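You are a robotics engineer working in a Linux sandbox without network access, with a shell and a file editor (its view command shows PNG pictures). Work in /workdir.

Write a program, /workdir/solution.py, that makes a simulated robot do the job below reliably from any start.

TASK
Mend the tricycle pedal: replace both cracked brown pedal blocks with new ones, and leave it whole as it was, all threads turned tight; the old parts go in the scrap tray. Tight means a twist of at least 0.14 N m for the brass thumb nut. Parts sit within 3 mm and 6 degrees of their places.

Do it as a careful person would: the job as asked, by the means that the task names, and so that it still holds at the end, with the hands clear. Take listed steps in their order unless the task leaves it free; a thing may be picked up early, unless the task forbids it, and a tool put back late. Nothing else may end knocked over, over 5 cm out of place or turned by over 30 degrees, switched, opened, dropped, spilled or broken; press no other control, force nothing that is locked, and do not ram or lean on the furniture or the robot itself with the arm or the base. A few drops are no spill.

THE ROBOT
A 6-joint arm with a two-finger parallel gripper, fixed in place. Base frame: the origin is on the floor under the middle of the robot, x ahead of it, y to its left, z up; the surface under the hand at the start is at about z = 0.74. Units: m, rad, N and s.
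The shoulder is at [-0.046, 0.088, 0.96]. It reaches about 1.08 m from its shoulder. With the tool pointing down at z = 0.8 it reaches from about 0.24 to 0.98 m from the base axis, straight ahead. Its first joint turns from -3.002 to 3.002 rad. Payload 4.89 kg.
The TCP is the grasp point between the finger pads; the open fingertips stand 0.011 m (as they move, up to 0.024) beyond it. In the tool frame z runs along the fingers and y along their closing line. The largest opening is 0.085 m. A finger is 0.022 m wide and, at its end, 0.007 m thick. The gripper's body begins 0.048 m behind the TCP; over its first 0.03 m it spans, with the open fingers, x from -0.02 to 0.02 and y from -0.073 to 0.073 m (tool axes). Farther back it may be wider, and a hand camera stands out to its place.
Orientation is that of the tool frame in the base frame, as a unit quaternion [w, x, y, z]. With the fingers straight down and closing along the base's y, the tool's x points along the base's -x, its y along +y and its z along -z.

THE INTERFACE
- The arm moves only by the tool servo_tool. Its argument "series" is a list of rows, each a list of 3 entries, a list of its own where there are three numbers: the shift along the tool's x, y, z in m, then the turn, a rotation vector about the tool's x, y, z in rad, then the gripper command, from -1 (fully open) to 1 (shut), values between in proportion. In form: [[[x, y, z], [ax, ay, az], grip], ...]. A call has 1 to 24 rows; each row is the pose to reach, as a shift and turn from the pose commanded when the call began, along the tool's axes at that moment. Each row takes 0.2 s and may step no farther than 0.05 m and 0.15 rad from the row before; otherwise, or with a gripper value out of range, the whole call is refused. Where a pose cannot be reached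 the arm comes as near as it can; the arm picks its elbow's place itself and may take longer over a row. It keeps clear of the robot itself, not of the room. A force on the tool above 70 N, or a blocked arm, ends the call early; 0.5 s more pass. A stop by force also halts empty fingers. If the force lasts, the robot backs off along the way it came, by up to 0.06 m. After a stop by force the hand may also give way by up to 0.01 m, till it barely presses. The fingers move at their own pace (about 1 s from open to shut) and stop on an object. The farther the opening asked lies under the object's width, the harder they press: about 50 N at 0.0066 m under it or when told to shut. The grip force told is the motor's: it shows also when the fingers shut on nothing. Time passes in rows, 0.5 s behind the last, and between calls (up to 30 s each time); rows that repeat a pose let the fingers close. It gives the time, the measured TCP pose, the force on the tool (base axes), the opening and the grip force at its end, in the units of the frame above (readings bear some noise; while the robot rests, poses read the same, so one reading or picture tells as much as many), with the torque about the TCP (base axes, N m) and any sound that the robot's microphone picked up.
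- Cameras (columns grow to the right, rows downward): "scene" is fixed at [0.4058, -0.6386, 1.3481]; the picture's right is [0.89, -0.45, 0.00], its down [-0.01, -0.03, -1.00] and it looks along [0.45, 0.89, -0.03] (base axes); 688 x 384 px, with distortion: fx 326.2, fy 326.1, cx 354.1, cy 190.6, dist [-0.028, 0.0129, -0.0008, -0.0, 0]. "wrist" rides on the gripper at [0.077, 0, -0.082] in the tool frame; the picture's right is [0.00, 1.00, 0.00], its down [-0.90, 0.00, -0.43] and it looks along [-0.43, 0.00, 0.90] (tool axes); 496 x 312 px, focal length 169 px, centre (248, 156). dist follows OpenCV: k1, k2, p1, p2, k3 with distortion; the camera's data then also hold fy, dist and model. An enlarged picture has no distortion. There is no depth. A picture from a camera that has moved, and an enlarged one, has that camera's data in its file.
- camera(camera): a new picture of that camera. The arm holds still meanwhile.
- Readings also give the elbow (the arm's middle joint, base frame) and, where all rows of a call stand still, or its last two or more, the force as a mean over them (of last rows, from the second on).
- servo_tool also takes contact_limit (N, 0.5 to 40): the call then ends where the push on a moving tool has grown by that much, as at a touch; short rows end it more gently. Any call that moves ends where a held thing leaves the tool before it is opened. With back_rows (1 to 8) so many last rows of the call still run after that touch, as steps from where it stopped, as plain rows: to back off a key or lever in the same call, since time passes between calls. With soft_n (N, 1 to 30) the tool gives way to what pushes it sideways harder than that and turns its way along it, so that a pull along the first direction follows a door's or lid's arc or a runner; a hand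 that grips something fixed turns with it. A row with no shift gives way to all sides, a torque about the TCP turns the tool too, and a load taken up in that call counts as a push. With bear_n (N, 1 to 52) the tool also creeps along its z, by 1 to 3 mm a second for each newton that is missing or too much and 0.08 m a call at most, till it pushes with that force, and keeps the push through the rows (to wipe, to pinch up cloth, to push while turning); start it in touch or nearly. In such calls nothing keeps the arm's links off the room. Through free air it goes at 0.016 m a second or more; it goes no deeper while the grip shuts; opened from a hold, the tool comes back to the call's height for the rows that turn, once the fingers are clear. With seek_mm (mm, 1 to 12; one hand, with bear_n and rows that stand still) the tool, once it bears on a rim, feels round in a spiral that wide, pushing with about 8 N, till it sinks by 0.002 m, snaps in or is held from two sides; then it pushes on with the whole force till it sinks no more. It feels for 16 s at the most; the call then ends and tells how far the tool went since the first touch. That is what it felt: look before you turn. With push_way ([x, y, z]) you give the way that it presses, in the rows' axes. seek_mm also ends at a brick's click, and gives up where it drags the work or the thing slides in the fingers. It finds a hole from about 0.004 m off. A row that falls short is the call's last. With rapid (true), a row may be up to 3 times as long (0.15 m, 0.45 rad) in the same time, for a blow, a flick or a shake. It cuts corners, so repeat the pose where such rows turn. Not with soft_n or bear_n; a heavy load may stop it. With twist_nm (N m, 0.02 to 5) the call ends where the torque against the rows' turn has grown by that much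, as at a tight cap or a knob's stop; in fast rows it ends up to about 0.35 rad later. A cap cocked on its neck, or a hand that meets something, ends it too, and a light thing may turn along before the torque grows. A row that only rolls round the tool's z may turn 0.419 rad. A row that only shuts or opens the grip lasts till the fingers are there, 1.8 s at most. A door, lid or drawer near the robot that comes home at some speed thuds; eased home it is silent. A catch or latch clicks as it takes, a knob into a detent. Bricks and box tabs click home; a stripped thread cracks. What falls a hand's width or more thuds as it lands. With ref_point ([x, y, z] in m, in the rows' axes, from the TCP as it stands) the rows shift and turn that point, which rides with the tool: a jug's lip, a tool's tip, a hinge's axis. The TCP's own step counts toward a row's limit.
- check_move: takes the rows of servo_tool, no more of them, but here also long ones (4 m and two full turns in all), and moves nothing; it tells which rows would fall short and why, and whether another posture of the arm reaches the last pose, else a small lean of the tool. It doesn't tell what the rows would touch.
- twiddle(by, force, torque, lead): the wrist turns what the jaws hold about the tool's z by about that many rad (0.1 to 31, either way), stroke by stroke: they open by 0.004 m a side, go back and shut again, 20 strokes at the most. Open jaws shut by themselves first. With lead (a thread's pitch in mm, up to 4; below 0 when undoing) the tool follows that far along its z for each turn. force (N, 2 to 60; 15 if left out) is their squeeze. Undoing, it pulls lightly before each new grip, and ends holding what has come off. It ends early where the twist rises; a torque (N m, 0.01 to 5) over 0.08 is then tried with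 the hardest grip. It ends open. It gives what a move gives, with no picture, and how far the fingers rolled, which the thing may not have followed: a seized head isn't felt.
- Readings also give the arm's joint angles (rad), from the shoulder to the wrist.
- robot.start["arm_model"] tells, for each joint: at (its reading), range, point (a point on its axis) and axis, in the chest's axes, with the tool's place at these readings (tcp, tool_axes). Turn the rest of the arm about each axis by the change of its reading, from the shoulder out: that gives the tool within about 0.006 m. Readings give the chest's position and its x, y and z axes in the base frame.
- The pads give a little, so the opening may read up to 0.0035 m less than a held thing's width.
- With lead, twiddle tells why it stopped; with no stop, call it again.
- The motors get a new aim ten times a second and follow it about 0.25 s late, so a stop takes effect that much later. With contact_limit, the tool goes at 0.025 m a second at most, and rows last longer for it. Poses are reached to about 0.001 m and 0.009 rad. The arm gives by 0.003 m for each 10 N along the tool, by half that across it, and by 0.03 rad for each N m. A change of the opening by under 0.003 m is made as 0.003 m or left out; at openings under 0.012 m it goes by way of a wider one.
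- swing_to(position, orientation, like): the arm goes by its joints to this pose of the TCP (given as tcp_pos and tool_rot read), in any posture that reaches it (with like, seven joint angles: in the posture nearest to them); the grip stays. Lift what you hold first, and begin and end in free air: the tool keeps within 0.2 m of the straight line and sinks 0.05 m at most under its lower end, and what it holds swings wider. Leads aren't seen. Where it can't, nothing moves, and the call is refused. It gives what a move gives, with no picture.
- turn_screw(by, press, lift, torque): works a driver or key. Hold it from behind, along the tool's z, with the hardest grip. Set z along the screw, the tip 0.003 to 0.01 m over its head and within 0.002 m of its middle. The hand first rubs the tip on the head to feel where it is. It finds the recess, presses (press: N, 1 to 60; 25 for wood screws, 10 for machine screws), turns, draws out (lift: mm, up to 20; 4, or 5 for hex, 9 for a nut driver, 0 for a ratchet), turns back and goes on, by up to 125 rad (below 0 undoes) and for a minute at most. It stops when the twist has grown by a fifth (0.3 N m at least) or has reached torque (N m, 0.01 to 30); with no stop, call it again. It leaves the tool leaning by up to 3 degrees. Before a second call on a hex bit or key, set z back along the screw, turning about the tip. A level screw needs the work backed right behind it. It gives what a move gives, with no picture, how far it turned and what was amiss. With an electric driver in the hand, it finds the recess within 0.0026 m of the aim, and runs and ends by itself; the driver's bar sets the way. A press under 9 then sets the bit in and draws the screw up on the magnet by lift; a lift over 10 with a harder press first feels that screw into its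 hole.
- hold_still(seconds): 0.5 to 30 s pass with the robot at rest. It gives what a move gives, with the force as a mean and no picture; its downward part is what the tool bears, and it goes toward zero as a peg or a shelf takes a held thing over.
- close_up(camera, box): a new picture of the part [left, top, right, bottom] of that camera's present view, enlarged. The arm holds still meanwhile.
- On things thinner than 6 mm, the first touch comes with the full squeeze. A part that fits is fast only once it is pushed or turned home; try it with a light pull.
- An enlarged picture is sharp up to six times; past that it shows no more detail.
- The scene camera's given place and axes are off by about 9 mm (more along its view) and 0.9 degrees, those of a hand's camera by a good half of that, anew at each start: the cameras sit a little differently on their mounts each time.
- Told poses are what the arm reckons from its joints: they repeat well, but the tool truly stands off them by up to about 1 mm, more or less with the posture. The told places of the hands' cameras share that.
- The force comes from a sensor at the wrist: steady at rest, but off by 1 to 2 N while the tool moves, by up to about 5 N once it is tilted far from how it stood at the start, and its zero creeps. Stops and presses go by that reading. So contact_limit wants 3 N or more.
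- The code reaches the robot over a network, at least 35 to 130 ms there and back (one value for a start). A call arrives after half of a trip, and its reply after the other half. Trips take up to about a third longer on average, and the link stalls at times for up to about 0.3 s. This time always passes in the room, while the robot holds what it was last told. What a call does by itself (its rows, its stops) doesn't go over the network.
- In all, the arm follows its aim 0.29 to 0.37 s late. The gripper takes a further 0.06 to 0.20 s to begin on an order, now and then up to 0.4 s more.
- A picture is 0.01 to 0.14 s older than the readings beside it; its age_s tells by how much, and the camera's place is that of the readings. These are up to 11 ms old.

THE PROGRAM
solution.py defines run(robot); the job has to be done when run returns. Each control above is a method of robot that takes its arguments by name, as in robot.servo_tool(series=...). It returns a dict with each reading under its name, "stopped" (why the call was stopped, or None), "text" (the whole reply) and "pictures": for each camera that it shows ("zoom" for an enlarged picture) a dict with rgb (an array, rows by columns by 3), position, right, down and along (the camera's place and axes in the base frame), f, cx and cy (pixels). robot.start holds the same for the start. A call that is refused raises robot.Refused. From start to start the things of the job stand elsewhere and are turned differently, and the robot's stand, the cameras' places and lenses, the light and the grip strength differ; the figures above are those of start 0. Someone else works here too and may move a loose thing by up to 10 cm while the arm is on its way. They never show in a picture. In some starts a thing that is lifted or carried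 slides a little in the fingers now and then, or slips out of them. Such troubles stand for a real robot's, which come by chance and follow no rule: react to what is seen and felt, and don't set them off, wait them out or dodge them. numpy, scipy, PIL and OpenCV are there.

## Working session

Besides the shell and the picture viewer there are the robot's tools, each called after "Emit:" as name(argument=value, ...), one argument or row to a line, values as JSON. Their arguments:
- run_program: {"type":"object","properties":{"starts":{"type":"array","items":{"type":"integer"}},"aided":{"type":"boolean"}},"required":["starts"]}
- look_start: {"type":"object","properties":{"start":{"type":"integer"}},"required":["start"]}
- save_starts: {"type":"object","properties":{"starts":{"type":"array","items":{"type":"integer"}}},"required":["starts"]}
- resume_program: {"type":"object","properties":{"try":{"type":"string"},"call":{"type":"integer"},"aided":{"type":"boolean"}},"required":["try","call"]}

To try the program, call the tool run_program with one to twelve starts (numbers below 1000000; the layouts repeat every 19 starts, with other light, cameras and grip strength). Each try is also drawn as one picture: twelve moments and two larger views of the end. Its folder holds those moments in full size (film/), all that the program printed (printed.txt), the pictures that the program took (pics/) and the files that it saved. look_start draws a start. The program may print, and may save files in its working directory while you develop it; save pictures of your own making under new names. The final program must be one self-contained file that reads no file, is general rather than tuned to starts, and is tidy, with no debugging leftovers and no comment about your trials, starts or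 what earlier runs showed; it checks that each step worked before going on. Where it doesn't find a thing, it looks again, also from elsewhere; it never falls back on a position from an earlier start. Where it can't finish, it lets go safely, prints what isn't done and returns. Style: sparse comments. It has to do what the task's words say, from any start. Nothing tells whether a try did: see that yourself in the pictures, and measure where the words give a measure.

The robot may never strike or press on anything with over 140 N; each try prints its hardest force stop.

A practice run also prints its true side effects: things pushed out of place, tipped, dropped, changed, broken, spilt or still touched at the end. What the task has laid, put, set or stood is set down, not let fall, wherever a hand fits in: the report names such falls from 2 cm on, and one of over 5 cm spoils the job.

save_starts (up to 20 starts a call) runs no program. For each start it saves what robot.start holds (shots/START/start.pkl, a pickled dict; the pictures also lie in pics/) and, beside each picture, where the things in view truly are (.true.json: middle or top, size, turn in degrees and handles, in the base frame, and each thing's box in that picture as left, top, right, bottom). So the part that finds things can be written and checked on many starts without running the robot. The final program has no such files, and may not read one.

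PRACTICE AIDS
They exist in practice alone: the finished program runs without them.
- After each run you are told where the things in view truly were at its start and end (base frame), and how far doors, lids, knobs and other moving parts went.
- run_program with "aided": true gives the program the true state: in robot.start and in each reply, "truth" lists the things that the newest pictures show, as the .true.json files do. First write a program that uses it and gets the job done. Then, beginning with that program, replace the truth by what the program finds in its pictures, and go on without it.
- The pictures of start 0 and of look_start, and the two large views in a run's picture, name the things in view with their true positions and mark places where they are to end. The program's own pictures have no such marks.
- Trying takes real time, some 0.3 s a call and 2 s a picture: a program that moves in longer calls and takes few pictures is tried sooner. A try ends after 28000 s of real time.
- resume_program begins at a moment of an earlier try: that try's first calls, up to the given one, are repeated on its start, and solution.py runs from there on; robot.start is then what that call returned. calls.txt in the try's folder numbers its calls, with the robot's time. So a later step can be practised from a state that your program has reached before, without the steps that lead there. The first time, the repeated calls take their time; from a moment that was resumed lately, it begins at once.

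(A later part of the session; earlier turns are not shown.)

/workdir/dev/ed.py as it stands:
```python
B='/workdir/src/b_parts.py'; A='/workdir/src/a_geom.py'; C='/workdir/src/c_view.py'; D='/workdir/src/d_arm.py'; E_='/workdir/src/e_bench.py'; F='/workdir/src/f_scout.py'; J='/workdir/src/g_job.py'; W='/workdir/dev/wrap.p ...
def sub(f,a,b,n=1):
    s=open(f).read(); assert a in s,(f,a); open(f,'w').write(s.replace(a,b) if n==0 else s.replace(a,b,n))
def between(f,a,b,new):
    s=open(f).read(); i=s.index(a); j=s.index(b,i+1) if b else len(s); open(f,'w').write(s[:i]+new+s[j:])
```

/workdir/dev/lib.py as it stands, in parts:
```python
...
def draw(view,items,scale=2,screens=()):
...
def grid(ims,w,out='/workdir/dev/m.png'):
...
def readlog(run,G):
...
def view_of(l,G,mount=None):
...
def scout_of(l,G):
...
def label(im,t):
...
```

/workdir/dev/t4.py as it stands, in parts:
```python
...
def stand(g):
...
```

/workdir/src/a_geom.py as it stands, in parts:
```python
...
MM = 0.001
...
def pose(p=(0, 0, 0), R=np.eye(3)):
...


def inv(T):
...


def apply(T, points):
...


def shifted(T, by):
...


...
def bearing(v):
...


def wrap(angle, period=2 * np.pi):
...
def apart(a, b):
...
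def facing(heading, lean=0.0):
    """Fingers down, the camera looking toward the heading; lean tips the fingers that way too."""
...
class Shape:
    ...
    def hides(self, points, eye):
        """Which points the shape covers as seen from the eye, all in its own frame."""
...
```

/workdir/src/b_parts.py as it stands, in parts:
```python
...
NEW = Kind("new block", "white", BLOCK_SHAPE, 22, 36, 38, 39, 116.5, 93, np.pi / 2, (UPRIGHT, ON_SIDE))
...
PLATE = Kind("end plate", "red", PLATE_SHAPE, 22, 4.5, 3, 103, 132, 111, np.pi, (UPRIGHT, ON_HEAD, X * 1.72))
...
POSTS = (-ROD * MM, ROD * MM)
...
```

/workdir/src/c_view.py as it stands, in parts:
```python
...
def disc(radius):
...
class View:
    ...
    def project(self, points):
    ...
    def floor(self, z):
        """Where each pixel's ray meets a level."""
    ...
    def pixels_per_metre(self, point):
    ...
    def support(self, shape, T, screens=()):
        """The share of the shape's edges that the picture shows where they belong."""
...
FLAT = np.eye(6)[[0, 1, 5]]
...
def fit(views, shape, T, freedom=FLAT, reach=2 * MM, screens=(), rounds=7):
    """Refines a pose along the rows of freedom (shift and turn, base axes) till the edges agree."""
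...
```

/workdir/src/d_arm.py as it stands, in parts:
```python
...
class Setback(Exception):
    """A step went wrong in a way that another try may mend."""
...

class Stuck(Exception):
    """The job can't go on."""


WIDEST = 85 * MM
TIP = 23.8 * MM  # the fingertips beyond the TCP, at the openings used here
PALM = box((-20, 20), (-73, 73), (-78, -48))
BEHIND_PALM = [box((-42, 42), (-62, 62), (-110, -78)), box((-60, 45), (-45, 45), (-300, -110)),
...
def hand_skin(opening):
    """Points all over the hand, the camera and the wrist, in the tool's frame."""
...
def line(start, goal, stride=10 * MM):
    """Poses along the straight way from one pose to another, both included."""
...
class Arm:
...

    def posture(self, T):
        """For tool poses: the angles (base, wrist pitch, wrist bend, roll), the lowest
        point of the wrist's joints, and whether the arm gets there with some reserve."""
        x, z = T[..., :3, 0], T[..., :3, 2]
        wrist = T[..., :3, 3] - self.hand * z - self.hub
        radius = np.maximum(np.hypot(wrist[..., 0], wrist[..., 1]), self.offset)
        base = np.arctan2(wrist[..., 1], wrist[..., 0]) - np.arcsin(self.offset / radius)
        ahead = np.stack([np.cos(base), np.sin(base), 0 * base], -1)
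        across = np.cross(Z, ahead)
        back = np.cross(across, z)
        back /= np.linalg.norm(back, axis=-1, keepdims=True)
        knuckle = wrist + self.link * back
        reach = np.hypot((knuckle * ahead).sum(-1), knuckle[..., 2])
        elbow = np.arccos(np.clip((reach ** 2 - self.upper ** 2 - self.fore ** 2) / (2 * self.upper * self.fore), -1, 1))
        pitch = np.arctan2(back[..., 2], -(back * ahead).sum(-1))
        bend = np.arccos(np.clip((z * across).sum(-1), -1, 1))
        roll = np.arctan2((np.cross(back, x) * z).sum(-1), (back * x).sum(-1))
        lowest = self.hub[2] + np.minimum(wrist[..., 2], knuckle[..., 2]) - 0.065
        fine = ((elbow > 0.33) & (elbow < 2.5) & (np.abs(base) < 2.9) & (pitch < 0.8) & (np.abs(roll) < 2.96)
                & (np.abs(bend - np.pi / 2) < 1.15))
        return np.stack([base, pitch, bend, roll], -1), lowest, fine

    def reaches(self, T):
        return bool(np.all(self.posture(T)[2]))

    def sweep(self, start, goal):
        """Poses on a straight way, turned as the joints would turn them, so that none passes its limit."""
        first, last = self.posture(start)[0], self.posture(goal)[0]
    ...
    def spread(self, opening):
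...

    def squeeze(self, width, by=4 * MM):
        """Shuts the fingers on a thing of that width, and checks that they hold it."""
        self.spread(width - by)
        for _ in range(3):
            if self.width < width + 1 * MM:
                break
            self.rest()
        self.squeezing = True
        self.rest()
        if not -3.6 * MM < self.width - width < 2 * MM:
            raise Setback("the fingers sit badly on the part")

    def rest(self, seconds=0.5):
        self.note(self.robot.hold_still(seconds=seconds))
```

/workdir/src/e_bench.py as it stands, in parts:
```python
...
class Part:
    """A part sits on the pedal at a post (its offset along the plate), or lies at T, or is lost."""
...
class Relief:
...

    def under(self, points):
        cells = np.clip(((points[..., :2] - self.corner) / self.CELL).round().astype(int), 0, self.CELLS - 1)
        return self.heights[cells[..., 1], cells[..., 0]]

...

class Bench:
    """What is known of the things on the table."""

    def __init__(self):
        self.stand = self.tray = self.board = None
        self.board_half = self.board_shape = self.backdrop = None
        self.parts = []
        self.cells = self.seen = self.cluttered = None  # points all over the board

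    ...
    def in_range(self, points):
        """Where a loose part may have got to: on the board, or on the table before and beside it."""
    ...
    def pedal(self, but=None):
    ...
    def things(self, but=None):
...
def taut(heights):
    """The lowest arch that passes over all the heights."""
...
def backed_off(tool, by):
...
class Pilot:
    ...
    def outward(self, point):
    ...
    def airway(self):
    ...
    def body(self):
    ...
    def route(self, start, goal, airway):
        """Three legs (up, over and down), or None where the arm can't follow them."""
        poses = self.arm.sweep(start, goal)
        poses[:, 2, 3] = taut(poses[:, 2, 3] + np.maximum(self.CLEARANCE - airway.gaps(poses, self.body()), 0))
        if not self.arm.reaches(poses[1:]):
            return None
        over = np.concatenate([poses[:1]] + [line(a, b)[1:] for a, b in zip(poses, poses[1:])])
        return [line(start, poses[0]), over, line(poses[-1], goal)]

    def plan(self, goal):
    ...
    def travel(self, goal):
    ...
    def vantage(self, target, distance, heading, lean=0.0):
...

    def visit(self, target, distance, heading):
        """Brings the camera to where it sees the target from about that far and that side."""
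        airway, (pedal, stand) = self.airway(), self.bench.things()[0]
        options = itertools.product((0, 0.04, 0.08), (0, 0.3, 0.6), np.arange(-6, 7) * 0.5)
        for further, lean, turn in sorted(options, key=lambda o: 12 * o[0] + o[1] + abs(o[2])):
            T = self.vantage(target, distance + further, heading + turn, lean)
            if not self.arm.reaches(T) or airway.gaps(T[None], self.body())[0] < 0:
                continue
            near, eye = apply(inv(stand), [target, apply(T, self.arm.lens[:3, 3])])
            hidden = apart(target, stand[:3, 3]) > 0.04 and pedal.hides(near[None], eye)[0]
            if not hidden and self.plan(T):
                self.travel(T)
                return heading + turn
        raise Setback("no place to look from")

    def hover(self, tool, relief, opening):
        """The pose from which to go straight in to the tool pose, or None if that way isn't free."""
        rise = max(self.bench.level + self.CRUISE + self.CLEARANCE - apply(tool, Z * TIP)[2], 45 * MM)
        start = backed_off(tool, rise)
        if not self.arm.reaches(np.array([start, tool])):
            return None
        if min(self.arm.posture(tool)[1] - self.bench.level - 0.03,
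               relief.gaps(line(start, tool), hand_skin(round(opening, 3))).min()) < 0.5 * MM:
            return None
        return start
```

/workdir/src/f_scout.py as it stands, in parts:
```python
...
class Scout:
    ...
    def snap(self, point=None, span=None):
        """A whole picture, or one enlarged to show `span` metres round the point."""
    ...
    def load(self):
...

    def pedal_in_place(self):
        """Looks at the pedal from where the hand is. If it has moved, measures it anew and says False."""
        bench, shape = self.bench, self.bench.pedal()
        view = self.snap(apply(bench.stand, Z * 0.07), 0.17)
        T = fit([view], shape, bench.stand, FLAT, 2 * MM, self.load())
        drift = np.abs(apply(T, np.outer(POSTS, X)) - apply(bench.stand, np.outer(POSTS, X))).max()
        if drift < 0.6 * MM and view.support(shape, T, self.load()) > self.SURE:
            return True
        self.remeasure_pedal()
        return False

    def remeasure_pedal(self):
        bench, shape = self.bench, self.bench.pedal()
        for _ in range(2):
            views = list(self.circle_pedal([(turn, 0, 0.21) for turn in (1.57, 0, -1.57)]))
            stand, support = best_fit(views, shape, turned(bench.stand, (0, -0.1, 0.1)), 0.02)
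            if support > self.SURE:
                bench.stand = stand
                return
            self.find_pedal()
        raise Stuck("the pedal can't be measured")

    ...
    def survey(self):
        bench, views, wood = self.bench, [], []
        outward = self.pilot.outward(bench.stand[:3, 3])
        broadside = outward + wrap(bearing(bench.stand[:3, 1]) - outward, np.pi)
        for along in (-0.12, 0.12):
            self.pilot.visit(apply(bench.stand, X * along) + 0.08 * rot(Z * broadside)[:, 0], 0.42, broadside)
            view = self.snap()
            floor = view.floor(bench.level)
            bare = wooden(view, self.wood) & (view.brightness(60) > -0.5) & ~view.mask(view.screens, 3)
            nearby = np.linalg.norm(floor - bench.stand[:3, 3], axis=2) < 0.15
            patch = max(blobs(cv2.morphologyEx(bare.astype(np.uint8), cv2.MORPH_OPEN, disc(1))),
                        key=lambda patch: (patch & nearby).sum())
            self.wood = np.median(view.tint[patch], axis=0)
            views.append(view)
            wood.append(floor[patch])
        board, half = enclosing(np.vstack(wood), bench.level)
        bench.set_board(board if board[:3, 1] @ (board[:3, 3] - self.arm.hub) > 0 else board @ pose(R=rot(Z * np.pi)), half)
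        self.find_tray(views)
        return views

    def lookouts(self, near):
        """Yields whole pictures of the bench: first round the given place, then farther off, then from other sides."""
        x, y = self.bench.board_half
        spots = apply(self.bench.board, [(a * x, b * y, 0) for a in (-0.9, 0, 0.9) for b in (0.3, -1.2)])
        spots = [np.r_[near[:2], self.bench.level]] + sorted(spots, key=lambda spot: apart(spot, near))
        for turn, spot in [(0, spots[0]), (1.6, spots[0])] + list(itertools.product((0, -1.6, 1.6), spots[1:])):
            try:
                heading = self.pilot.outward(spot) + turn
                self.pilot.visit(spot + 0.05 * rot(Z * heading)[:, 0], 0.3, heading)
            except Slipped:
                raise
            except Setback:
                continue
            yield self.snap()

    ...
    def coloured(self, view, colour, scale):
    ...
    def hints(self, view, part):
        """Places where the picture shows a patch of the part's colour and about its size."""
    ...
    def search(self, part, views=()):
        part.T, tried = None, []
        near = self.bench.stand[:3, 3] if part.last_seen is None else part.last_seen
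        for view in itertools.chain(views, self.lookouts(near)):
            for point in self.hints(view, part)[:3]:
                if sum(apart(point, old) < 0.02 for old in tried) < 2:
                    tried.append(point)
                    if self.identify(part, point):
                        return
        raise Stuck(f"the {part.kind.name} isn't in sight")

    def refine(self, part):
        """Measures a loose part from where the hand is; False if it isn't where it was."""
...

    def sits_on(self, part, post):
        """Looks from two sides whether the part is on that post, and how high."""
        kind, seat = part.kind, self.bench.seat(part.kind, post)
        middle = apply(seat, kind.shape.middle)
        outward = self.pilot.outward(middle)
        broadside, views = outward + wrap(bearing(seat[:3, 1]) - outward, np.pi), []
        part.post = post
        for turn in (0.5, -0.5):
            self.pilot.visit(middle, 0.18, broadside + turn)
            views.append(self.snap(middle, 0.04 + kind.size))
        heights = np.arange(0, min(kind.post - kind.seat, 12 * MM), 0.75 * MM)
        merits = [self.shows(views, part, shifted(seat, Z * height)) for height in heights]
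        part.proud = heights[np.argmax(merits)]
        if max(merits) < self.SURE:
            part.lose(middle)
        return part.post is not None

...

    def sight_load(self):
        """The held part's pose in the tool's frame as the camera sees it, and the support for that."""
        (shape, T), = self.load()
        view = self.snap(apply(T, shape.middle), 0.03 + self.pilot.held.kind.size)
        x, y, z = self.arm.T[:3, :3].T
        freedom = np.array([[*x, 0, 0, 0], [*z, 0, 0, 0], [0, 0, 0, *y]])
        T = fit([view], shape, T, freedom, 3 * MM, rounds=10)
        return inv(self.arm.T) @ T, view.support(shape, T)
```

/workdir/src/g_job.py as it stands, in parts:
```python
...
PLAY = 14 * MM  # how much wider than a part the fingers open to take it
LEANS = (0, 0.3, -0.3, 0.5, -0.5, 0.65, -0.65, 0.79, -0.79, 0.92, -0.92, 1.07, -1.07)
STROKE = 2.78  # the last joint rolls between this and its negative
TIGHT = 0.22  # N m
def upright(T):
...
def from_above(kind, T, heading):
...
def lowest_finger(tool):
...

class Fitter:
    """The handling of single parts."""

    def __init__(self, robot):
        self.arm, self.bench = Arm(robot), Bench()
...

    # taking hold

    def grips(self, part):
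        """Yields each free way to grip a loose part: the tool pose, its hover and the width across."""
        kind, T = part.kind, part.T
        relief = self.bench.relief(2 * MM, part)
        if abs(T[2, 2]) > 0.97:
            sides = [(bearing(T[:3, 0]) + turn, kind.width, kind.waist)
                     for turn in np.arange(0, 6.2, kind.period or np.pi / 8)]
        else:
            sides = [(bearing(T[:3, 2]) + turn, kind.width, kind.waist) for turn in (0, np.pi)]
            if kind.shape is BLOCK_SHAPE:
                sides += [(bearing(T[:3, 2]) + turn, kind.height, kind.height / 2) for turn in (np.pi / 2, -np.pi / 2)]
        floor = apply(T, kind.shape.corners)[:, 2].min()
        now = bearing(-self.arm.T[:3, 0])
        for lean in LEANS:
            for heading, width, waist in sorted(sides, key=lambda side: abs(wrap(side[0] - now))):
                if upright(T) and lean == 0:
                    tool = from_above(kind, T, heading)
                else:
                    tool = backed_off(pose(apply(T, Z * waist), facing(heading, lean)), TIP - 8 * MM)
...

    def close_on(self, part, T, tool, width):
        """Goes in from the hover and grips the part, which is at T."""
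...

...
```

```bash
cd /workdir && ls runs/023_start10 runs/023_start10/film; python - <<'E'
import json,numpy as np
for s in range(19):
    t=json.load(open(f'/workdir/shots/{s}/pics/000_scene.true.json'))['things']+json.load(open(f'/workdir/shots/{s}/pics/000_wrist.true.json'))['things']
    seen=set(); out=[]
    for x in t:
        if ('new white' in x['name'] or 'stand' in x['name'] or 'tray' in x['name']):
            c=tuple(x.get('centre',x.get('top')))
            if c in seen: continue
            seen.add(c); out.append(f"{x['name'].split()[0][:5]} r{np.hypot(c[0]-0.06,c[1]):.2f} b{np.degrees(np.arctan2(c[1],c[0]-.06)):.0f} y{x['yaw']:.0f}"+(' LY' if x.get('tilt',0)>10 else ''))
    print(s,' | '.join(sorted(out)))
E
```

```text
runs/023_start10:
calls.txt
film
film.png
log.pkl
pics
printed.txt
solution.py
trace.txt

runs/023_start10/film:
00_0s.png
01_26s.png
02_57s.png
03_85s.png
04_111s.png
05_143s.png
06_190s.png
07_242s.png
08_299s.png
09_370s.png
10_460s.png
11_561s.png
0 new r0.82 b81 y-137 | new r0.91 b89 y166 | pedal r0.71 b74 y-45 | scrap r0.71 b56 y-45 | scrap r0.71 b56 y-45
1 new r0.78 b-43 y-97 | new r0.82 b-51 y-136 | scrap r0.71 b-75 y180 | scrap r0.71 b-75 y180
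2 new r0.83 b93 y-53 | new r0.93 b93 y-43 | pedal r0.72 b83 y-45 | scrap r0.69 b65 y-45
3 new r0.76 b83 y18 | new r0.96 b86 y-44 LY | pedal r0.73 b68 y-45 | scrap r0.75 b52 y-45 | scrap r0.75 b52 y-45
4 new r0.75 b39 y-11 | new r0.86 b43 y125 | pedal r0.66 b32 y-90 | scrap r0.65 b13 y-90 | scrap r0.65 b13 y-90
5 new r0.80 b96 y68 | new r0.95 b95 y11 | scrap r0.69 b65 y-45
6 new r0.72 b36 y-44 | new r0.78 b42 y22 | scrap r0.63 b4 y-90
7 new r0.73 b85 y173 | new r0.88 b82 y-179 | scrap r0.70 b52 y-45
8 new r0.75 b83 y63 | new r0.91 b84 y135 | scrap r0.70 b52 y-45
9 new r0.82 b87 y61 | new r0.85 b82 y-32 | pedal r0.64 b72 y-45 | scrap r0.65 b53 y-45
10 new r1.01 b44 y123 | new r1.05 b49 y-173 LY | scrap r0.77 b19 y-90
11 new r0.84 b93 y-1 | new r0.97 b93 y19 | scrap r0.74 b64 y-45
12 new r0.73 b84 y-108 | new r0.88 b88 y32 | pedal r0.67 b76 y-45 | scrap r0.66 b57 y-45 | scrap r0.66 b57 y-45
13 new r0.87 b86 y120 | new r0.91 b89 y-139 | pedal r0.67 b76 y-45 | scrap r0.66 b57 y-45 | scrap r0.66 b57 y-45
14 new r0.74 b98 y-77 LY | new r0.92 b92 y-71 | pedal r0.69 b79 y-45 | scrap r0.67 b61 y-45
15 new r0.78 b88 y102 | new r0.78 b93 y-113 | pedal r0.69 b79 y-45 | scrap r0.67 b61 y-45
16 new r0.87 b50 y-47 | new r0.90 b48 y-16 | scrap r0.66 b17 y-90 | scrap r0.66 b17 y-90
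17 new r0.90 b85 y-150 | new r0.97 b89 y21 | scrap r0.77 b59 y-45
18 new r0.82 b88 y43 | new r0.96 b91 y-36 | pedal r0.72 b83 y-45 | scrap r0.69 b65 y-45 | scrap r0.69 b65 y-45
```

```bash
cd /workdir/runs && grep -H -E "refine .* False|Trying|sits_on|REMEAS" 02[23]*/trace.txt | cut -c1-170 | head -60; sed -n 1,40p 023_start0/trace.txt | cut -c1-170
```

```text
022_start3/trace.txt:Trying again: the new block won't go on
022_start3/trace.txt:[ 602  842.2] REMEASURED [0.3316 0.6803 0.7497] yaw 134.21 true [0.331, 0.68, 0.815] -46.0
022_start3/trace.txt:Trying again: the new block won't go on
022_start3/trace.txt:[ 804 1072.4] REMEASURED [0.3312 0.6794 0.7497] yaw 134.53 true [0.33, 0.679, 0.815] -45.0
022_start3/trace.txt:Trying again: the new block won't go on
022_start3/trace.txt:[1057 1356.5] REMEASURED [0.3307 0.6808 0.7497] yaw 134.59 true [0.33, 0.681, 0.815] -45.0
022_start3/trace.txt:Trying again: the fingers sit badly on the part
022_start4/trace.txt:Trying again: the new block won't go on
022_start4/trace.txt:[ 550  756.2] REMEASURED [0.6152 0.3524 0.7485] yaw -90.06 true [0.615, 0.352, 0.815] -90.0
022_start4/trace.txt:[ 785 1106.6] REMEASURED [0.6151 0.3519 0.7485] yaw -89.92 true [0.615, 0.352, 0.815] -90.0
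022_start4/trace.txt:[ 979 1384.8] REMEASURED [0.6152 0.3525 0.7485] yaw -90.09 true [0.615, 0.352, 0.815] -90.0
022_start6/trace.txt:Trying again: the new block won't go on
022_start6/trace.txt:[ 565  787.2] REMEASURED [0.6143 0.2489 0.7492] yaw 88.84 true [0.615, 0.249, 0.815] -91.0
022_start6/trace.txt:[ 667  916.9] REMEASURED [0.6132 0.2496 0.7492] yaw 87.70 true [0.614, 0.25, 0.815] -92.0
022_start6/trace.txt:Trying again: the fingers sit badly on the part
022_start7/trace.txt:[ 304  476.2] REMEASURED [0.2932 0.6475 0.7495] yaw 134.79 true [0.293, 0.647, 0.815] -45.0
022_start7/trace.txt:[ 496  739.5] REMEASURED [0.2931 0.6479 0.7495] yaw 134.96 true [0.293, 0.648, 0.815] -45.0
022_start7/trace.txt:[ 704 1072.2] REMEASURED [0.293  0.6481 0.7495] yaw 134.94 true [0.293, 0.648, 0.815] -45.0
023_start0/trace.txt:Trying again: nothing between the fingers
023_start0/trace.txt:[ 368  593.6] sits_on end plate 0.0 True 0.0 0.24
023_start0/trace.txt:[ 381  618.9] REMEASURED [0.2577 0.6811 0.7495] yaw 134.98 true [0.258, 0.682, 0.815] -45.0
023_start0/trace.txt:Trying again: nothing between the fingers
023_start0/trace.txt:[ 533  854.5] REMEASURED [0.2581 0.681  0.7495] yaw 135.44 true [0.258, 0.682, 0.815] -45.0
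023_start14/trace.txt:[ 600  889.1] REMEASURED [0.1873 0.6809 0.7499] yaw 135.02 true [0.187, 0.682, 0.815] -45.0
023_start14/trace.txt:[ 613  918.0] REMEASURED [0.1872 0.6809 0.7499] yaw 135.02 true [0.187, 0.682, 0.815] -45.0
023_start16/trace.txt:[ 302  495.9] REMEASURED [0.6137 0.399  0.7497] yaw 90.35 true [0.614, 0.4, 0.815] -90.0
023_start16/trace.txt:[ 563  912.5] REMEASURED [0.6138 0.3987 0.7497] yaw 90.31 true [0.614, 0.4, 0.815] -90.0
023_start16/trace.txt:[ 576  942.4] REMEASURED [0.6135 0.3989 0.7497] yaw 90.39 true [0.614, 0.4, 0.815] -90.0
023_start16/trace.txt:[ 589  972.4] REMEASURED [0.6137 0.3988 0.7497] yaw 90.26 true [0.614, 0.4, 0.815] -90.0
023_start16/trace.txt:[ 698 1173.3] REMEASURED [0.6134 0.3984 0.7497] yaw 90.57 true [0.614, 0.399, 0.815] -89.0
023_start16/trace.txt:[ 711 1203.4] REMEASURED [0.6135 0.3985 0.7497] yaw 90.57 true [0.614, 0.399, 0.815] -89.0
023_start16/trace.txt:[ 724 1233.5] REMEASURED [0.6136 0.3983 0.7497] yaw 90.24 true [0.614, 0.399, 0.815] -89.0
023_start16/trace.txt:Trying again: nothing between the fingers
023_start16/trace.txt:[ 782 1312.9] sits_on spindle bush 0.0 True 0.0022500000000000003 0.22
023_start16/trace.txt:[ 805 1352.8] REMEASURED [0.6136 0.3982 0.7497] yaw 90.61 true [0.614, 0.399, 0.815] -89.0
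023_start16/trace.txt:[ 818 1382.9] REMEASURED [0.6135 0.3982 0.7497] yaw 90.63 true [0.614, 0.399, 0.815] -89.0
023_start16/trace.txt:[ 831 1412.9] REMEASURED [0.6137 0.3979 0.7497] yaw 90.44 true [0.614, 0.399, 0.815] -89.0
023_start17/trace.txt:[ 415  636.2] REMEASURED [0.2575 0.7524 0.7501] yaw 134.78 true [0.258, 0.753, 0.815] -45.0
023_start17/trace.txt:Trying again: nothing between the fingers
023_start5/trace.txt:[ 535  806.0] REMEASURED [0.1523 0.7184 0.7488] yaw 134.80 true [0.152, 0.718, 0.815] -45.0
023_start5/trace.txt:[ 742 1140.3] REMEASURED [0.1522 0.7188 0.7488] yaw 134.94 true [0.152, 0.718, 0.815] -45.0
023_start9/trace.txt:[ 592  871.2] REMEASURED [0.259  0.612  0.7498] yaw 134.92 true [0.258, 0.612, 0.815] -45.0
023_start9/trace.txt:[ 703 1042.7] REMEASURED [0.259  0.6123 0.7498] yaw 135.05 true [0.259, 0.612, 0.815] -45.0
[   7    8.7] pedal [0.2606 0.6857 0.749 ] yaw 134.66 true [0.258, 0.682, 0.815] -45.0 wood [0.1912 0.3121]
[  32   54.9] calib [0.2581 0.6815 0.7495] yaw 135.13 true [0.258, 0.682, 0.815] -45.0 mount [-0.2 -0.4 -6.8] [ 0.06  0.29 -0.48]
[  39   69.2] see_tray True (array([0.4564, 0.5894, 0.7495]), np.float64(135.2))
[  39   69.2] board [0.2893 0.7451 0.7495] [0.3247 0.1534] tray [0.4564 0.5894 0.7495] 135.2
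[  44   79.4] identify new block [0.169 0.83  0.76 ] True at [0.1808 0.8053 0.7815] tilt 0.0 err [-0.2 -0.7  0.5] true tilt 0 0.83
[  50   90.3] identify new block [0.26  0.971 0.76 ] False None 0.43
[  61  107.2] identify new block [0.455 0.78  0.76 ] False None 0.49
[  68  117.5] identify new block [0.079 0.935 0.76 ] False None 0.25
[  75  133.6] identify new block [0.262 0.973 0.76 ] False None 0.52
[  91  163.0] identify new block [0.084 0.931 0.76 ] False None 0.2
[  99  180.1] identify new block [0.571 0.668 0.76 ] False None 0.22
[ 114  207.8] identify new block [0.052 1.027 0.76 ] False None 0.1
[ 117  212.9] identify new block [0.127 0.639 0.76 ] False None 0.0
[ 122  222.3] identify new block [0.019 0.937 0.76 ] True at [0.0765 0.9112 0.7815] tilt 0.0 err [ 0.5 -0.8  0.5] true tilt 0 0.8
[ 128  229.8] looked over 0.5 0.012
[ 128  229.8] == lay_aside dust cap
[ 138  247.1]   . servo_tool stopped: None heard: pop [0.2583 0.6816 0.9119] [-0.1  0.3 -0.3] 0.022
[ 141  249.8] load dust cap shift [ 1.2 -0.  -1.3] turn 3.4 sup 0.72 | assumed at [0.3227 0.7503 0.8281] tilt 0.2 err [0.7 0.3 0.1] true tilt 0
[ 149  261.6] == lay_aside spindle bush
[ 162  277.8] load spindle bush shift [ 1.4 -0.  -3.4] turn -0.5 sup 0.46 | assumed at [0.3224 0.6004 0.8277] tilt 0.2 err [ 0.4 -0.6 -0.3] true tilt 0
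[ 170  289.3] == lay_aside thumb nut
[ 254  420.8] load thumb nut shift [ 1.1 -0.  -1.9] turn 0.0 sup 0.66 | assumed at [0.173  0.7489 0.8296] tilt 0.2 err [ 0.  -1.1 -0.4] true tilt 1
[ 262  432.5] == lay_aside thumb nut
[ 342  554.4] load thumb nut shift [ 0.3  0.  -1.2] turn 0.3 sup 0.79 | assumed at [0.3655 0.7078 0.8304] tilt 0.1 err [ 0.5 -0.2  0.4] true tilt 0
[ 350  566.1] == lay_aside end plate
[ 360  582.9]   . servo_tool stopped: stopped in row 9: the held thing left the tool; the commande heard: None [0.258  0.6819 0.9142] [-0.1 -0.1 -0.8] 0.0179
Trying again: nothing between the fingers
[ 368  593.6] sits_on end plate 0.0 True 0.0 0.24
[ 368  593.6] == lay_aside end plate
[ 381  618.9] REMEASURED [0.2577 0.6811 0.7495] yaw 134.98 true [0.258, 0.682, 0.815] -45.0
[ 395  649.1]   . servo_tool stopped: stopped in row 16: the held thing left the tool; the command heard: None [0.2669 0.7777 0.8693] [-0.2 -0.2  0. ] 0.0179
Trying again: nothing between the fingers
[ 398  652.3] == lay_aside end plate
[ 410  673.4] identify end plate [0.263 0.767 0.756] True at [0.2637 0.7681 0.756 ] tilt 0.0 err [ 0.7 -0.9  1. ] true tilt 0 0.82
[ 410  673.4] == discard old block
[ 426  700.2] load old block shift [-2.6 -0.   3.4] turn 1.4 sup 0.64 | assumed at [0.4358 0.611  0.8556] tilt 0.0 err [-0.2 -0.   0.6] true tilt 0
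[ 427  700.2] see_tray True (array([0.4561, 0.5895, 0.7495]), np.float64(135.1))
[ 434  711.6] == discard old block
[ 449  735.0] load old block shift [-2.4 -0.   3.1] turn 1.1 sup 0.72 | assumed at [0.4785 0.5681 0.8554] tilt 0.1 err [0.5 0.1 0.4] true tilt 0
[ 450  735.0] see_tray True (array([0.4571, 0.5884, 0.7495]), np.float64(135.1))
```

```bash
cd /workdir/dev && cat > t17.py <<'E'
from lib import *
G=load(); globals().update(G)
L=readlog(sys.argv[1],G)
ims=[]
last=[l for l in L if l['bench'].tray is not None and l['bench'].board is not None][0]
for i,l in enumerate(L):
    if l['who'][-1] in ('survey','lookouts'):
        s=scout_of(last,G); s.wood=last['wood']; v=view_of(l,G,last['mount'])
        p=Part(NEW)
        scale=v.pixels_per_metre(v.floor(s.bench.level)[156,248])
        m=s.coloured(v,'white',scale)&s.bench.in_range(v.floor(s.bench.level))
        im=v.rgb[:,:,::-1].clip(0,255).astype(np.uint8).copy(); im2=im.copy(); im2[m]=(255,0,255)
        for k,h in enumerate(s.hints(v,p)):
            q=v.project(h).astype(int); cv2.putText(im2,str(k),tuple(q.tolist()),0,0.6,(0,255,0),2)
        ims+=[label(im,str(l['call'])),im2]
grid(ims[:8],2)
E
python t17.py 023_start0
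```

```text
(no output)
```

View /workdir/dev/m.png

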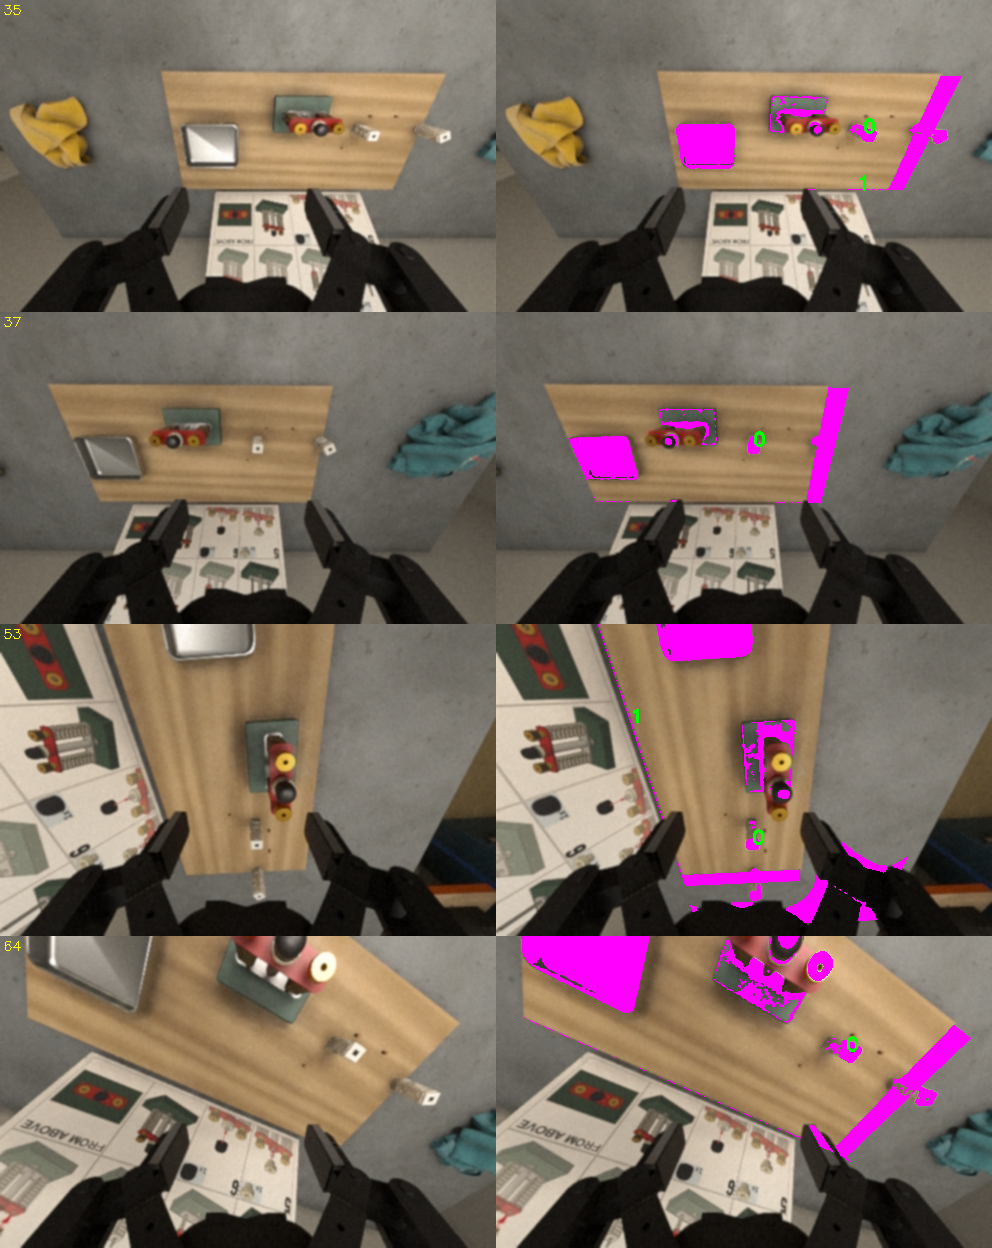

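```bash
cd /workdir/dev && cat > t18.py <<'E'
from lib import *
G=load(); globals().update(G)
ims=[]
for run in sys.argv[1:]:
  L=readlog(run,G); out=[]
  for i,l in enumerate(L):
    if l['who'][-1]=='pedal_in_place':
        s=scout_of(l,G); v=view_of(l,G); b=s.bench; shape=b.pedal()
        T=fit([v],shape,b.stand,FLAT,2*MM,s.load())
        d=(apply(T,np.outer(POSTS,X))-apply(b.stand,np.outer(POSTS,X)))@l['T'][:3,:3]/MM
        sup=v.support(shape,T,s.load()); s0=v.support(shape,b.stand,s.load())
        bad=np.abs(d).max()>0.6 or sup<0.42
        if bad:
            out.append(f"  c{l['call']} {l['who'][-3]} held={l['held']} d={d[:,:2].round(1).tolist()} sup {sup:.2f} was {s0:.2f}")
            ims.append(label(draw(v,[(shape,b.stand),(shape,T)],1,s.load()),f"{run} {l['call']}"))
  print(run); print('\n'.join(out))
grid(ims[::2][:9],3)
E
python t18.py 023_start16 023_start14 023_start5 023_start9 022_start7 023_start0
```

```text
023_start16
  c294 take_off held=None d=[[0.2, 0.5], [0.2, 0.9]] sup 0.80 was 0.76
  c555 put_on held=6 d=[[-0.0, 0.1], [-0.1, -1.0]] sup 0.77 was 0.79
  c568 put_on held=6 d=[[-0.1, 0.1], [-0.1, -0.9]] sup 0.79 was 0.81
  c581 put_on held=6 d=[[-0.2, -0.3], [-0.3, -1.4]] sup 0.76 was 0.68
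  c690 put_on held=7 d=[[0.3, -0.0], [0.3, -0.8]] sup 0.74 was 0.76
  c703 put_on held=7 d=[[0.0, -0.1], [0.0, -1.3]] sup 0.73 was 0.74
  c716 put_on held=7 d=[[-0.1, 0.1], [-0.1, -1.2]] sup 0.72 was 0.76
  c797 put_on held=7 d=[[0.1, -0.1], [0.1, -0.8]] sup 0.73 was 0.76
  c810 put_on held=7 d=[[-0.1, 0.3], [-0.1, -1.0]] sup 0.75 was 0.79
  c823 put_on held=7 d=[[0.3, -0.1], [0.3, -0.9]] sup 0.75 was 0.77
023_start14
  c397 put_on held=2 d=[[0.1, 0.6], [0.1, 0.5]] sup 0.83 was 0.85
023_start5
  c527 put_on held=5 d=[[-0.5, -0.9], [-0.5, -0.8]] sup 0.81 was 0.75
  c734 put_on held=7 d=[[-0.3, -0.6], [-0.3, -0.7]] sup 0.79 was 0.75
023_start9
  c584 put_on held=6 d=[[0.2, -0.5], [0.2, -1.0]] sup 0.83 was 0.74
  c695 put_on held=7 d=[[-0.2, -0.3], [-0.2, -0.8]] sup 0.80 was 0.78
022_start7
  c296 take_off held=None d=[[-0.6, -0.2], [-0.6, -0.3]] sup 0.81 was 0.77
  c488 put_on held=5 d=[[-0.7, -0.2], [-0.7, 0.2]] sup 0.82 was 0.78
  c595 put_on held=6 d=[[0.1, 0.0], [0.1, -0.6]] sup 0.79 was 0.79
  c696 put_on held=7 d=[[-0.1, 0.0], [-0.1, -1.0]] sup 0.76 was 0.77
023_start0
  c373 take_off held=None d=[[-0.3, 0.8], [-0.3, 0.6]] sup 0.79 was 0.75
  c525 put_on held=3 d=[[0.3, -0.6], [0.3, -0.0]] sup 0.80 was 0.81
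```

View /workdir/dev/m.png

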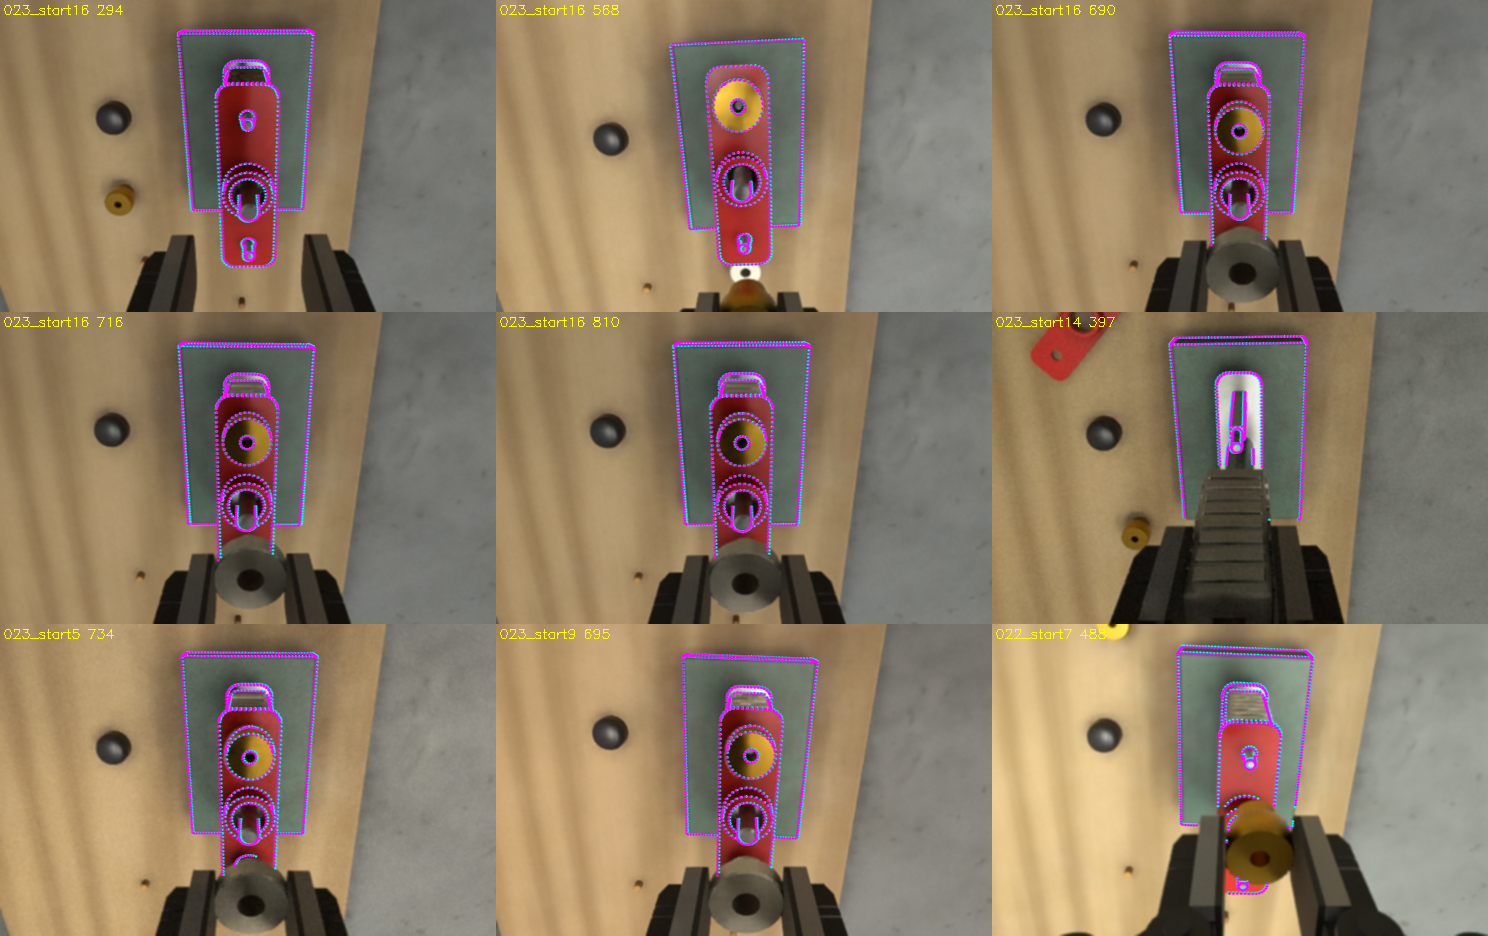

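```bash
cd /workdir/runs && for r in 022_start4 022_start7 023_start5 023_start9 023_start14 023_start16 023_start17 023_start18; do echo $r $(grep -E "lowered" $r/trace.txt | sed -E 's/.*lowered (new |end |thumb |spindle |dust )//; s/\] \[.*/]/; s/ +/ /g; s/ 0\. ?\]/]/' | tr '\n' ' '); done; grep -E "home|pressed|tighten" 023_start16/trace.txt 023_start18/trace.txt | cut -c13-200
```

```text
022_start4 block [-0. -0.4 0.1] block [-0.1 -0.7 0.1] plate [-0.2 -0.5 -0.1] nut [-0.1 -0.4 5.1] nut [-0.2 0.4 5.4] bush [-1. 0. -0.2] cap [-0.5 -0.2 3. ]
022_start7 block [ 0.1 -0.4 0.1] block [-0.4 -0.5 0.1] plate [-0. 0.1 -0.1] nut [-0.1 -0.7 5.2] nut [-0.4 -0. 5.6] bush [0.1 0.2] cap [-0.1 0.1 3. ]
023_start5 block [0. 0.] block [-0.8 0.] plate [0. 0.] nut [0.8 0.] nut [0. 0.] bush [-0.8 0.] cap [-0.8 0.]
023_start9 block [ 0.4 -0.7] block [-0.4 0.7] plate [0. 0.] nut [0. 0.] nut [0. 0.] bush [0. 0.] cap [-0.4 -0.7]
023_start14 block [0. 0.] block [0. 0.] plate [0. 0.] nut [0. 0.] nut [0. 0.] bush [0. 0.] cap [0. 0.]
023_start16 block [0. 0.] block [0. 0.] plate [0. 0.] nut [0. 0.] nut [0. 0.] bush [0. 0.] cap [-0.8 0.]
023_start17 block [0. 0.] block [0. 0.] plate [0. 0.] nut [0. 0.] nut [0. 0.] bush [ 1.2 -0.9] cap [0. 0.]
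023_start18 block [0. 0.] block [0. 0.] plate [0. 0.] nut [0. 0.] nut [0. 0.] bush [0. 0.] cap [0. 0.]
trace.txt:[ 391  645.2] home new block [ 0.3  0.1 -0.7] [ 0.1  0.  -0.2] [ 0.  -0.3  4.8]
trace.txt:[ 416  683.0] home new block [ 0.4 -0.   0. ] [ 0.2 -0.2 -0.1] [-0.8 -1.5  7. ]
trace.txt:[ 443  722.3] home end plate [1.2 0.3 2. ] [-0.2 -0.  -0.3] [-1.9 -0.7 10.8]
trace.txt:[ 538  875.3] tighten True [(0.19, True, -0.95, -0.15), (0.22, True, -0.91, -0.12)] 0.8917
trace.txt:[ 671 1127.2] tighten True [(0.19, True, -0.56, -0.15), (0.22, True, -0.78, -0.13)] 0.8928
trace.txt:[ 843 1440.0] home spindle bush [0.2 0.1 2. ] [ 0.1 -0.1  0. ] [ 0.7 -0.3  0.2]
trace.txt:[ 890 1499.2] pressed [ 0.3  0.3 -4.6] [ 5.6 -1.8 -2.3]
trace.txt:[ 387  618.3] home new block [ 0.3 -0.3  0.8] [ 0.2 -0.1  0. ] [0.7 0.6 2.1]
trace.txt:[ 439  696.9] home new block [-0.1  0.2 -0. ] [ 0.1 -0.   0.2] [2.5 0.7 6.4]
trace.txt:[ 465  734.6] home end plate [ 0.   0.1 -0.4] [ 0.2 -0.2  0.1] [0.9 0.4 1.9]
trace.txt:[ 563  894.6] tighten True [(0.19, True, -0.46, -0.07), (0.22, True, -0.96, -0.23)] 0.8911
trace.txt:[ 658 1046.3] tighten True [(0.19, True, -0.98, -0.1), (0.22, True, -0.96, -0.09)] 0.891
trace.txt:[ 681 1078.1] home spindle bush [-0.1 -0.3 -0.3] [-0.4  0.   0.6] [ 0.8 -0.9  6.6]
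trace.txt:[ 708 1115.0] pressed [-0.  -0.1 -4.1] [-0.3  0.9 -1.5]
```

```bash
cd /workdir/dev && cp -r ../src ../src_bak_023 && cat > p5.py <<'E'
from ed import *
# arm
sub(D,'''class Stuck(Exception):
    """The job can't go on."""
''','''class Stuck(Exception):
    """The job can't go on."""


class Missing(Stuck):
    """A part is nowhere to be seen."""
''')
between(D,'    def posture(self, T):','    def reaches(','''    def posture(self, T):
        """For tool poses: the angles (base, wrist pitch, wrist bend, roll), points along the
        forearm and the wrist's joints, and whether the arm gets there with some reserve."""
        x, z = T[..., :3, 0], T[..., :3, 2]
        wrist = T[..., :3, 3] - self.hand * z - self.hub
        radius = np.maximum(np.hypot(wrist[..., 0], wrist[..., 1]), self.offset)
        base = np.arctan2(wrist[..., 1], wrist[..., 0]) - np.arcsin(self.offset / radius)
        ahead = np.stack([np.cos(base), np.sin(base), 0 * base], -1)
        across = np.cross(Z, ahead)
        back = np.cross(across, z)
        back /= np.linalg.norm(back, axis=-1, keepdims=True)
        knuckle = wrist + self.link * back
        out, up = (knuckle * ahead).sum(-1), knuckle[..., 2]
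        fold = (out ** 2 + up ** 2 - self.upper ** 2 - self.fore ** 2) / (2 * self.upper * self.fore)
        elbow = np.arccos(np.clip(fold, -1, 1))
        pitch = np.arctan2(back[..., 2], -(back * ahead).sum(-1))
        bend = np.arccos(np.clip((z * across).sum(-1), -1, 1))
        roll = np.arctan2((np.cross(back, x) * z).sum(-1), (back * x).sum(-1))
        slope = (np.arctan2(up, out) - elbow / 2)[..., None]
        corner = knuckle - self.offset * across
        joints = [wrist, knuckle, corner, corner - self.fore / 2 * (np.cos(slope) * ahead + np.sin(slope) * Z)]
        links = np.concatenate([np.linspace(a, b, 6, axis=-2) for a, b in zip(joints, joints[1:])], axis=-2)
        fine = ((elbow > 0.28) & (elbow < 2.5) & (np.abs(base) < 2.9) & (pitch < 0.8) & (np.abs(roll) < 2.96)
                & (np.abs(bend - np.pi / 2) < 1.15))
        return np.stack([base, pitch, bend, roll], -1), self.hub + links, fine

''')
between(D,'    def squeeze(','    def rest(','''    def squeeze(self, opening, width):
        """Shuts the fingers toward the opening, and checks that they hold a thing of up to that width."""
        self.spread(opening)
        for _ in range(3):
            if self.width < width + 1 * MM:
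                break
            self.rest()
        self.squeezing = True
        self.rest()
        if not opening + 0.4 * MM < self.width < width + 2 * MM:
            raise Setback("the fingers sit badly on the part")

''')
# bench
between(E_,'    def under(self, points):','class Bench:','''    @functools.cached_property
    def swollen(self):
        """The heights over which the middle of an arm's link has to stay."""
        return cv2.dilate(self.heights, disc(5), iterations=5) + 0.055

    def cells(self, points):
        cells = np.clip(((points[..., :2] - self.corner) / self.CELL).round().astype(int), 0, self.CELLS - 1)
        return cells[..., 1], cells[..., 0]

    def under(self, points):
        return self.heights[self.cells(points)]

    def gaps(self, poses, points):
        """For each pose, how high the lowest of the points that ride with it stands over the relief."""
        placed = points @ poses[:, :3, :3].transpose(0, 2, 1) + poses[:, None, :3, 3]
        return (placed[..., 2] - self.under(placed)).min(axis=1)

    def headroom(self, links):
        return (links[..., 2] - self.swollen[self.cells(links)]).min(axis=-1)


''')
sub(E_,'''        poses[:, 2, 3] = taut(poses[:, 2, 3] + np.maximum(self.CLEARANCE - airway.gaps(poses, self.body()), 0))
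''','''        gaps = np.minimum(airway.gaps(poses, self.body()), airway.headroom(self.arm.posture(poses)[1]))
        poses[:, 2, 3] = taut(poses[:, 2, 3] + np.maximum(self.CLEARANCE - gaps, 0))
''')
between(E_,'    def visit(','    def hover(','''    def visit(self, target, distance, heading, slant=0.0):
        """Brings the camera to where it sees the target from about that far and that side."""
        airway, (pedal, stand) = self.airway(), self.bench.things()[0]
        options = itertools.product((0, 0.04, 0.08), (0, 0.3, 0.6), np.arange(-6, 7) * 0.5)
        for further, lean, turn in sorted(options, key=lambda o: 12 * o[0] + abs(o[1] - slant) + abs(o[2])):
            T = self.vantage(target, distance + further, heading + turn, lean)
            _, links, fine = self.arm.posture(T)
            if not fine or min(airway.gaps(T[None], self.body())[0], airway.headroom(links)) < 0:
                continue
            near, eye = apply(inv(stand), [target, apply(T, self.arm.lens[:3, 3])])
            hidden = apart(target, stand[:3, 3]) > 0.04 and pedal.hides(near[None], eye)[0]
            if not hidden and self.plan(T):
                self.travel(T)
                return heading + turn
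        raise Setback("no place to look from")

''')
between(E_,'        if not self.arm.reaches(np.array([start, tool])):',None,'''        _, links, fine = self.arm.posture(np.array([start, tool]))
        if not fine.all() or relief.headroom(np.linspace(*links, 5)).min() < self.CLEARANCE:
            return None
        return start if relief.gaps(line(start, tool), hand_skin(round(opening, 3))).min() > 0.5 * MM else None
''')
# scout
sub(F,'cv2.MORPH_OPEN, disc(1))),\n','cv2.MORPH_OPEN, disc(8))),\n')
between(F,'    def pedal_in_place(','    def remeasure_pedal(','''    def pedal_in_place(self, post):
        """Looks from where the hand is whether the post still stands where it did."""
        bench, shape = self.bench, self.bench.pedal()
        view = self.snap(apply(bench.stand, Z * 0.07), 0.17)
        T = fit([view], shape, bench.stand, FLAT, 2 * MM, self.load())
        drift = apart(apply(T, X * post), apply(bench.stand, X * post))
        return drift < 0.9 * MM and view.support(shape, T, self.load()) > self.SURE + 0.1

''')
sub(F,'''raise Stuck(f"the {part.kind.name} isn't in sight")''','''raise Missing(f"the {part.kind.name} isn't in sight")''')
sub(F,'self.pilot.visit(middle, 0.18, broadside + turn)','self.pilot.visit(middle, 0.18, broadside + turn, 0.6)')
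sub(F,"heights = np.arange(0, min(kind.post - kind.seat, 12 * MM), 0.75 * MM)","heights = np.arange(-1.5 * MM, min(kind.post - kind.seat, 12 * MM), 0.75 * MM)")
sub(F,"part.proud = heights[np.argmax(merits)]","part.proud = max(heights[np.argmax(merits)], 0.0)")
between(F,'\n    def sight_load(',None,'')
sub(F,'''    def sits_on(''','''    def check_on(self, part):
        """Goes to see whether a loose part is where it was, and searches for it if not."""
        if part.T is not None:
            middle = apply(part.T, part.kind.shape.middle)
            self.pilot.visit(middle, 0.2, self.pilot.outward(middle))
            self.refine(part)
        if part.T is None:
            self.search(part)

    def sits_on(''')
# job
sub(J,'STROKE =','SKEWS = (0, 0.33, -0.33, 0.66, -0.66)\nSTROKE =')
sub(J,'''class Fitter:
''','''def square_sides(kind, T):
    """Headings from which the fingers close squarely on a part at T, each with the place along its z to take it by."""
    if abs(T[2, 2]) > 0.97:
        step = np.pi / 8 if kind is PLATE and upright(T) else kind.period or np.pi / 8
        return [(bearing(T[:3, 0]) + turn, kind.waist) for turn in np.arange(0, 6.2, step)]
    return [(bearing(T[:3, 2]) + k * np.pi / 2, kind.height / 2 if k % 2 else kind.waist) for k in range(4)]


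def span(kind, hold):
    """The width of what lies between the fingers, for a part's pose in the tool's frame."""
    x, y, z = apply(hold, kind.shape.points).T
    return 2 * np.abs(y[(np.abs(x) < 13 * MM) & (z < TIP)]).max(initial=0)


class Fitter:
''')
between(J,'    def grips(','    def close_on(','''    def grips(self, part):
        """Yields each free way to grip a loose part, the best first: the tool pose, its hover and the width across."""
        kind, T = part.kind, part.T
        relief, floor = self.bench.relief(2 * MM, part), apply(T, kind.shape.corners)[:, 2].min()
        now = bearing(-self.arm.T[:3, 0])
        sides = sorted(square_sides(kind, T), key=lambda side: abs(wrap(side[0] - now)))
        for skew, lean, (heading, waist) in itertools.product(SKEWS if len(sides) <= 4 else (0,), LEANS, sides):
            if upright(T) and lean == skew == 0:
                tool = from_above(kind, T, heading)
            elif lean:
                tool = backed_off(pose(apply(T, Z * waist), facing(heading + skew, lean)), TIP - 8 * MM)
                tool = shifted(tool, Z * max(floor + 1.5 * MM - lowest_finger(tool), 0))
            width = span(kind, inv(tool) @ T)
            hover = self.pilot.hover(tool, relief, min(width + PLAY, WIDEST))
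            if hover is not None and 10 * MM < width < WIDEST - 10 * MM:
                yield tool, hover, width

''')
E
grep -n "sits_on\|def load_txt" wrap.py
```

```text
57:def load_txt(s, r):
61:trace(Scout, 'sits_on', lambda s, r, part, post: say('sits_on', part.kind.name, post, r, part.proud, round(STATE['shows'], 2)))
```

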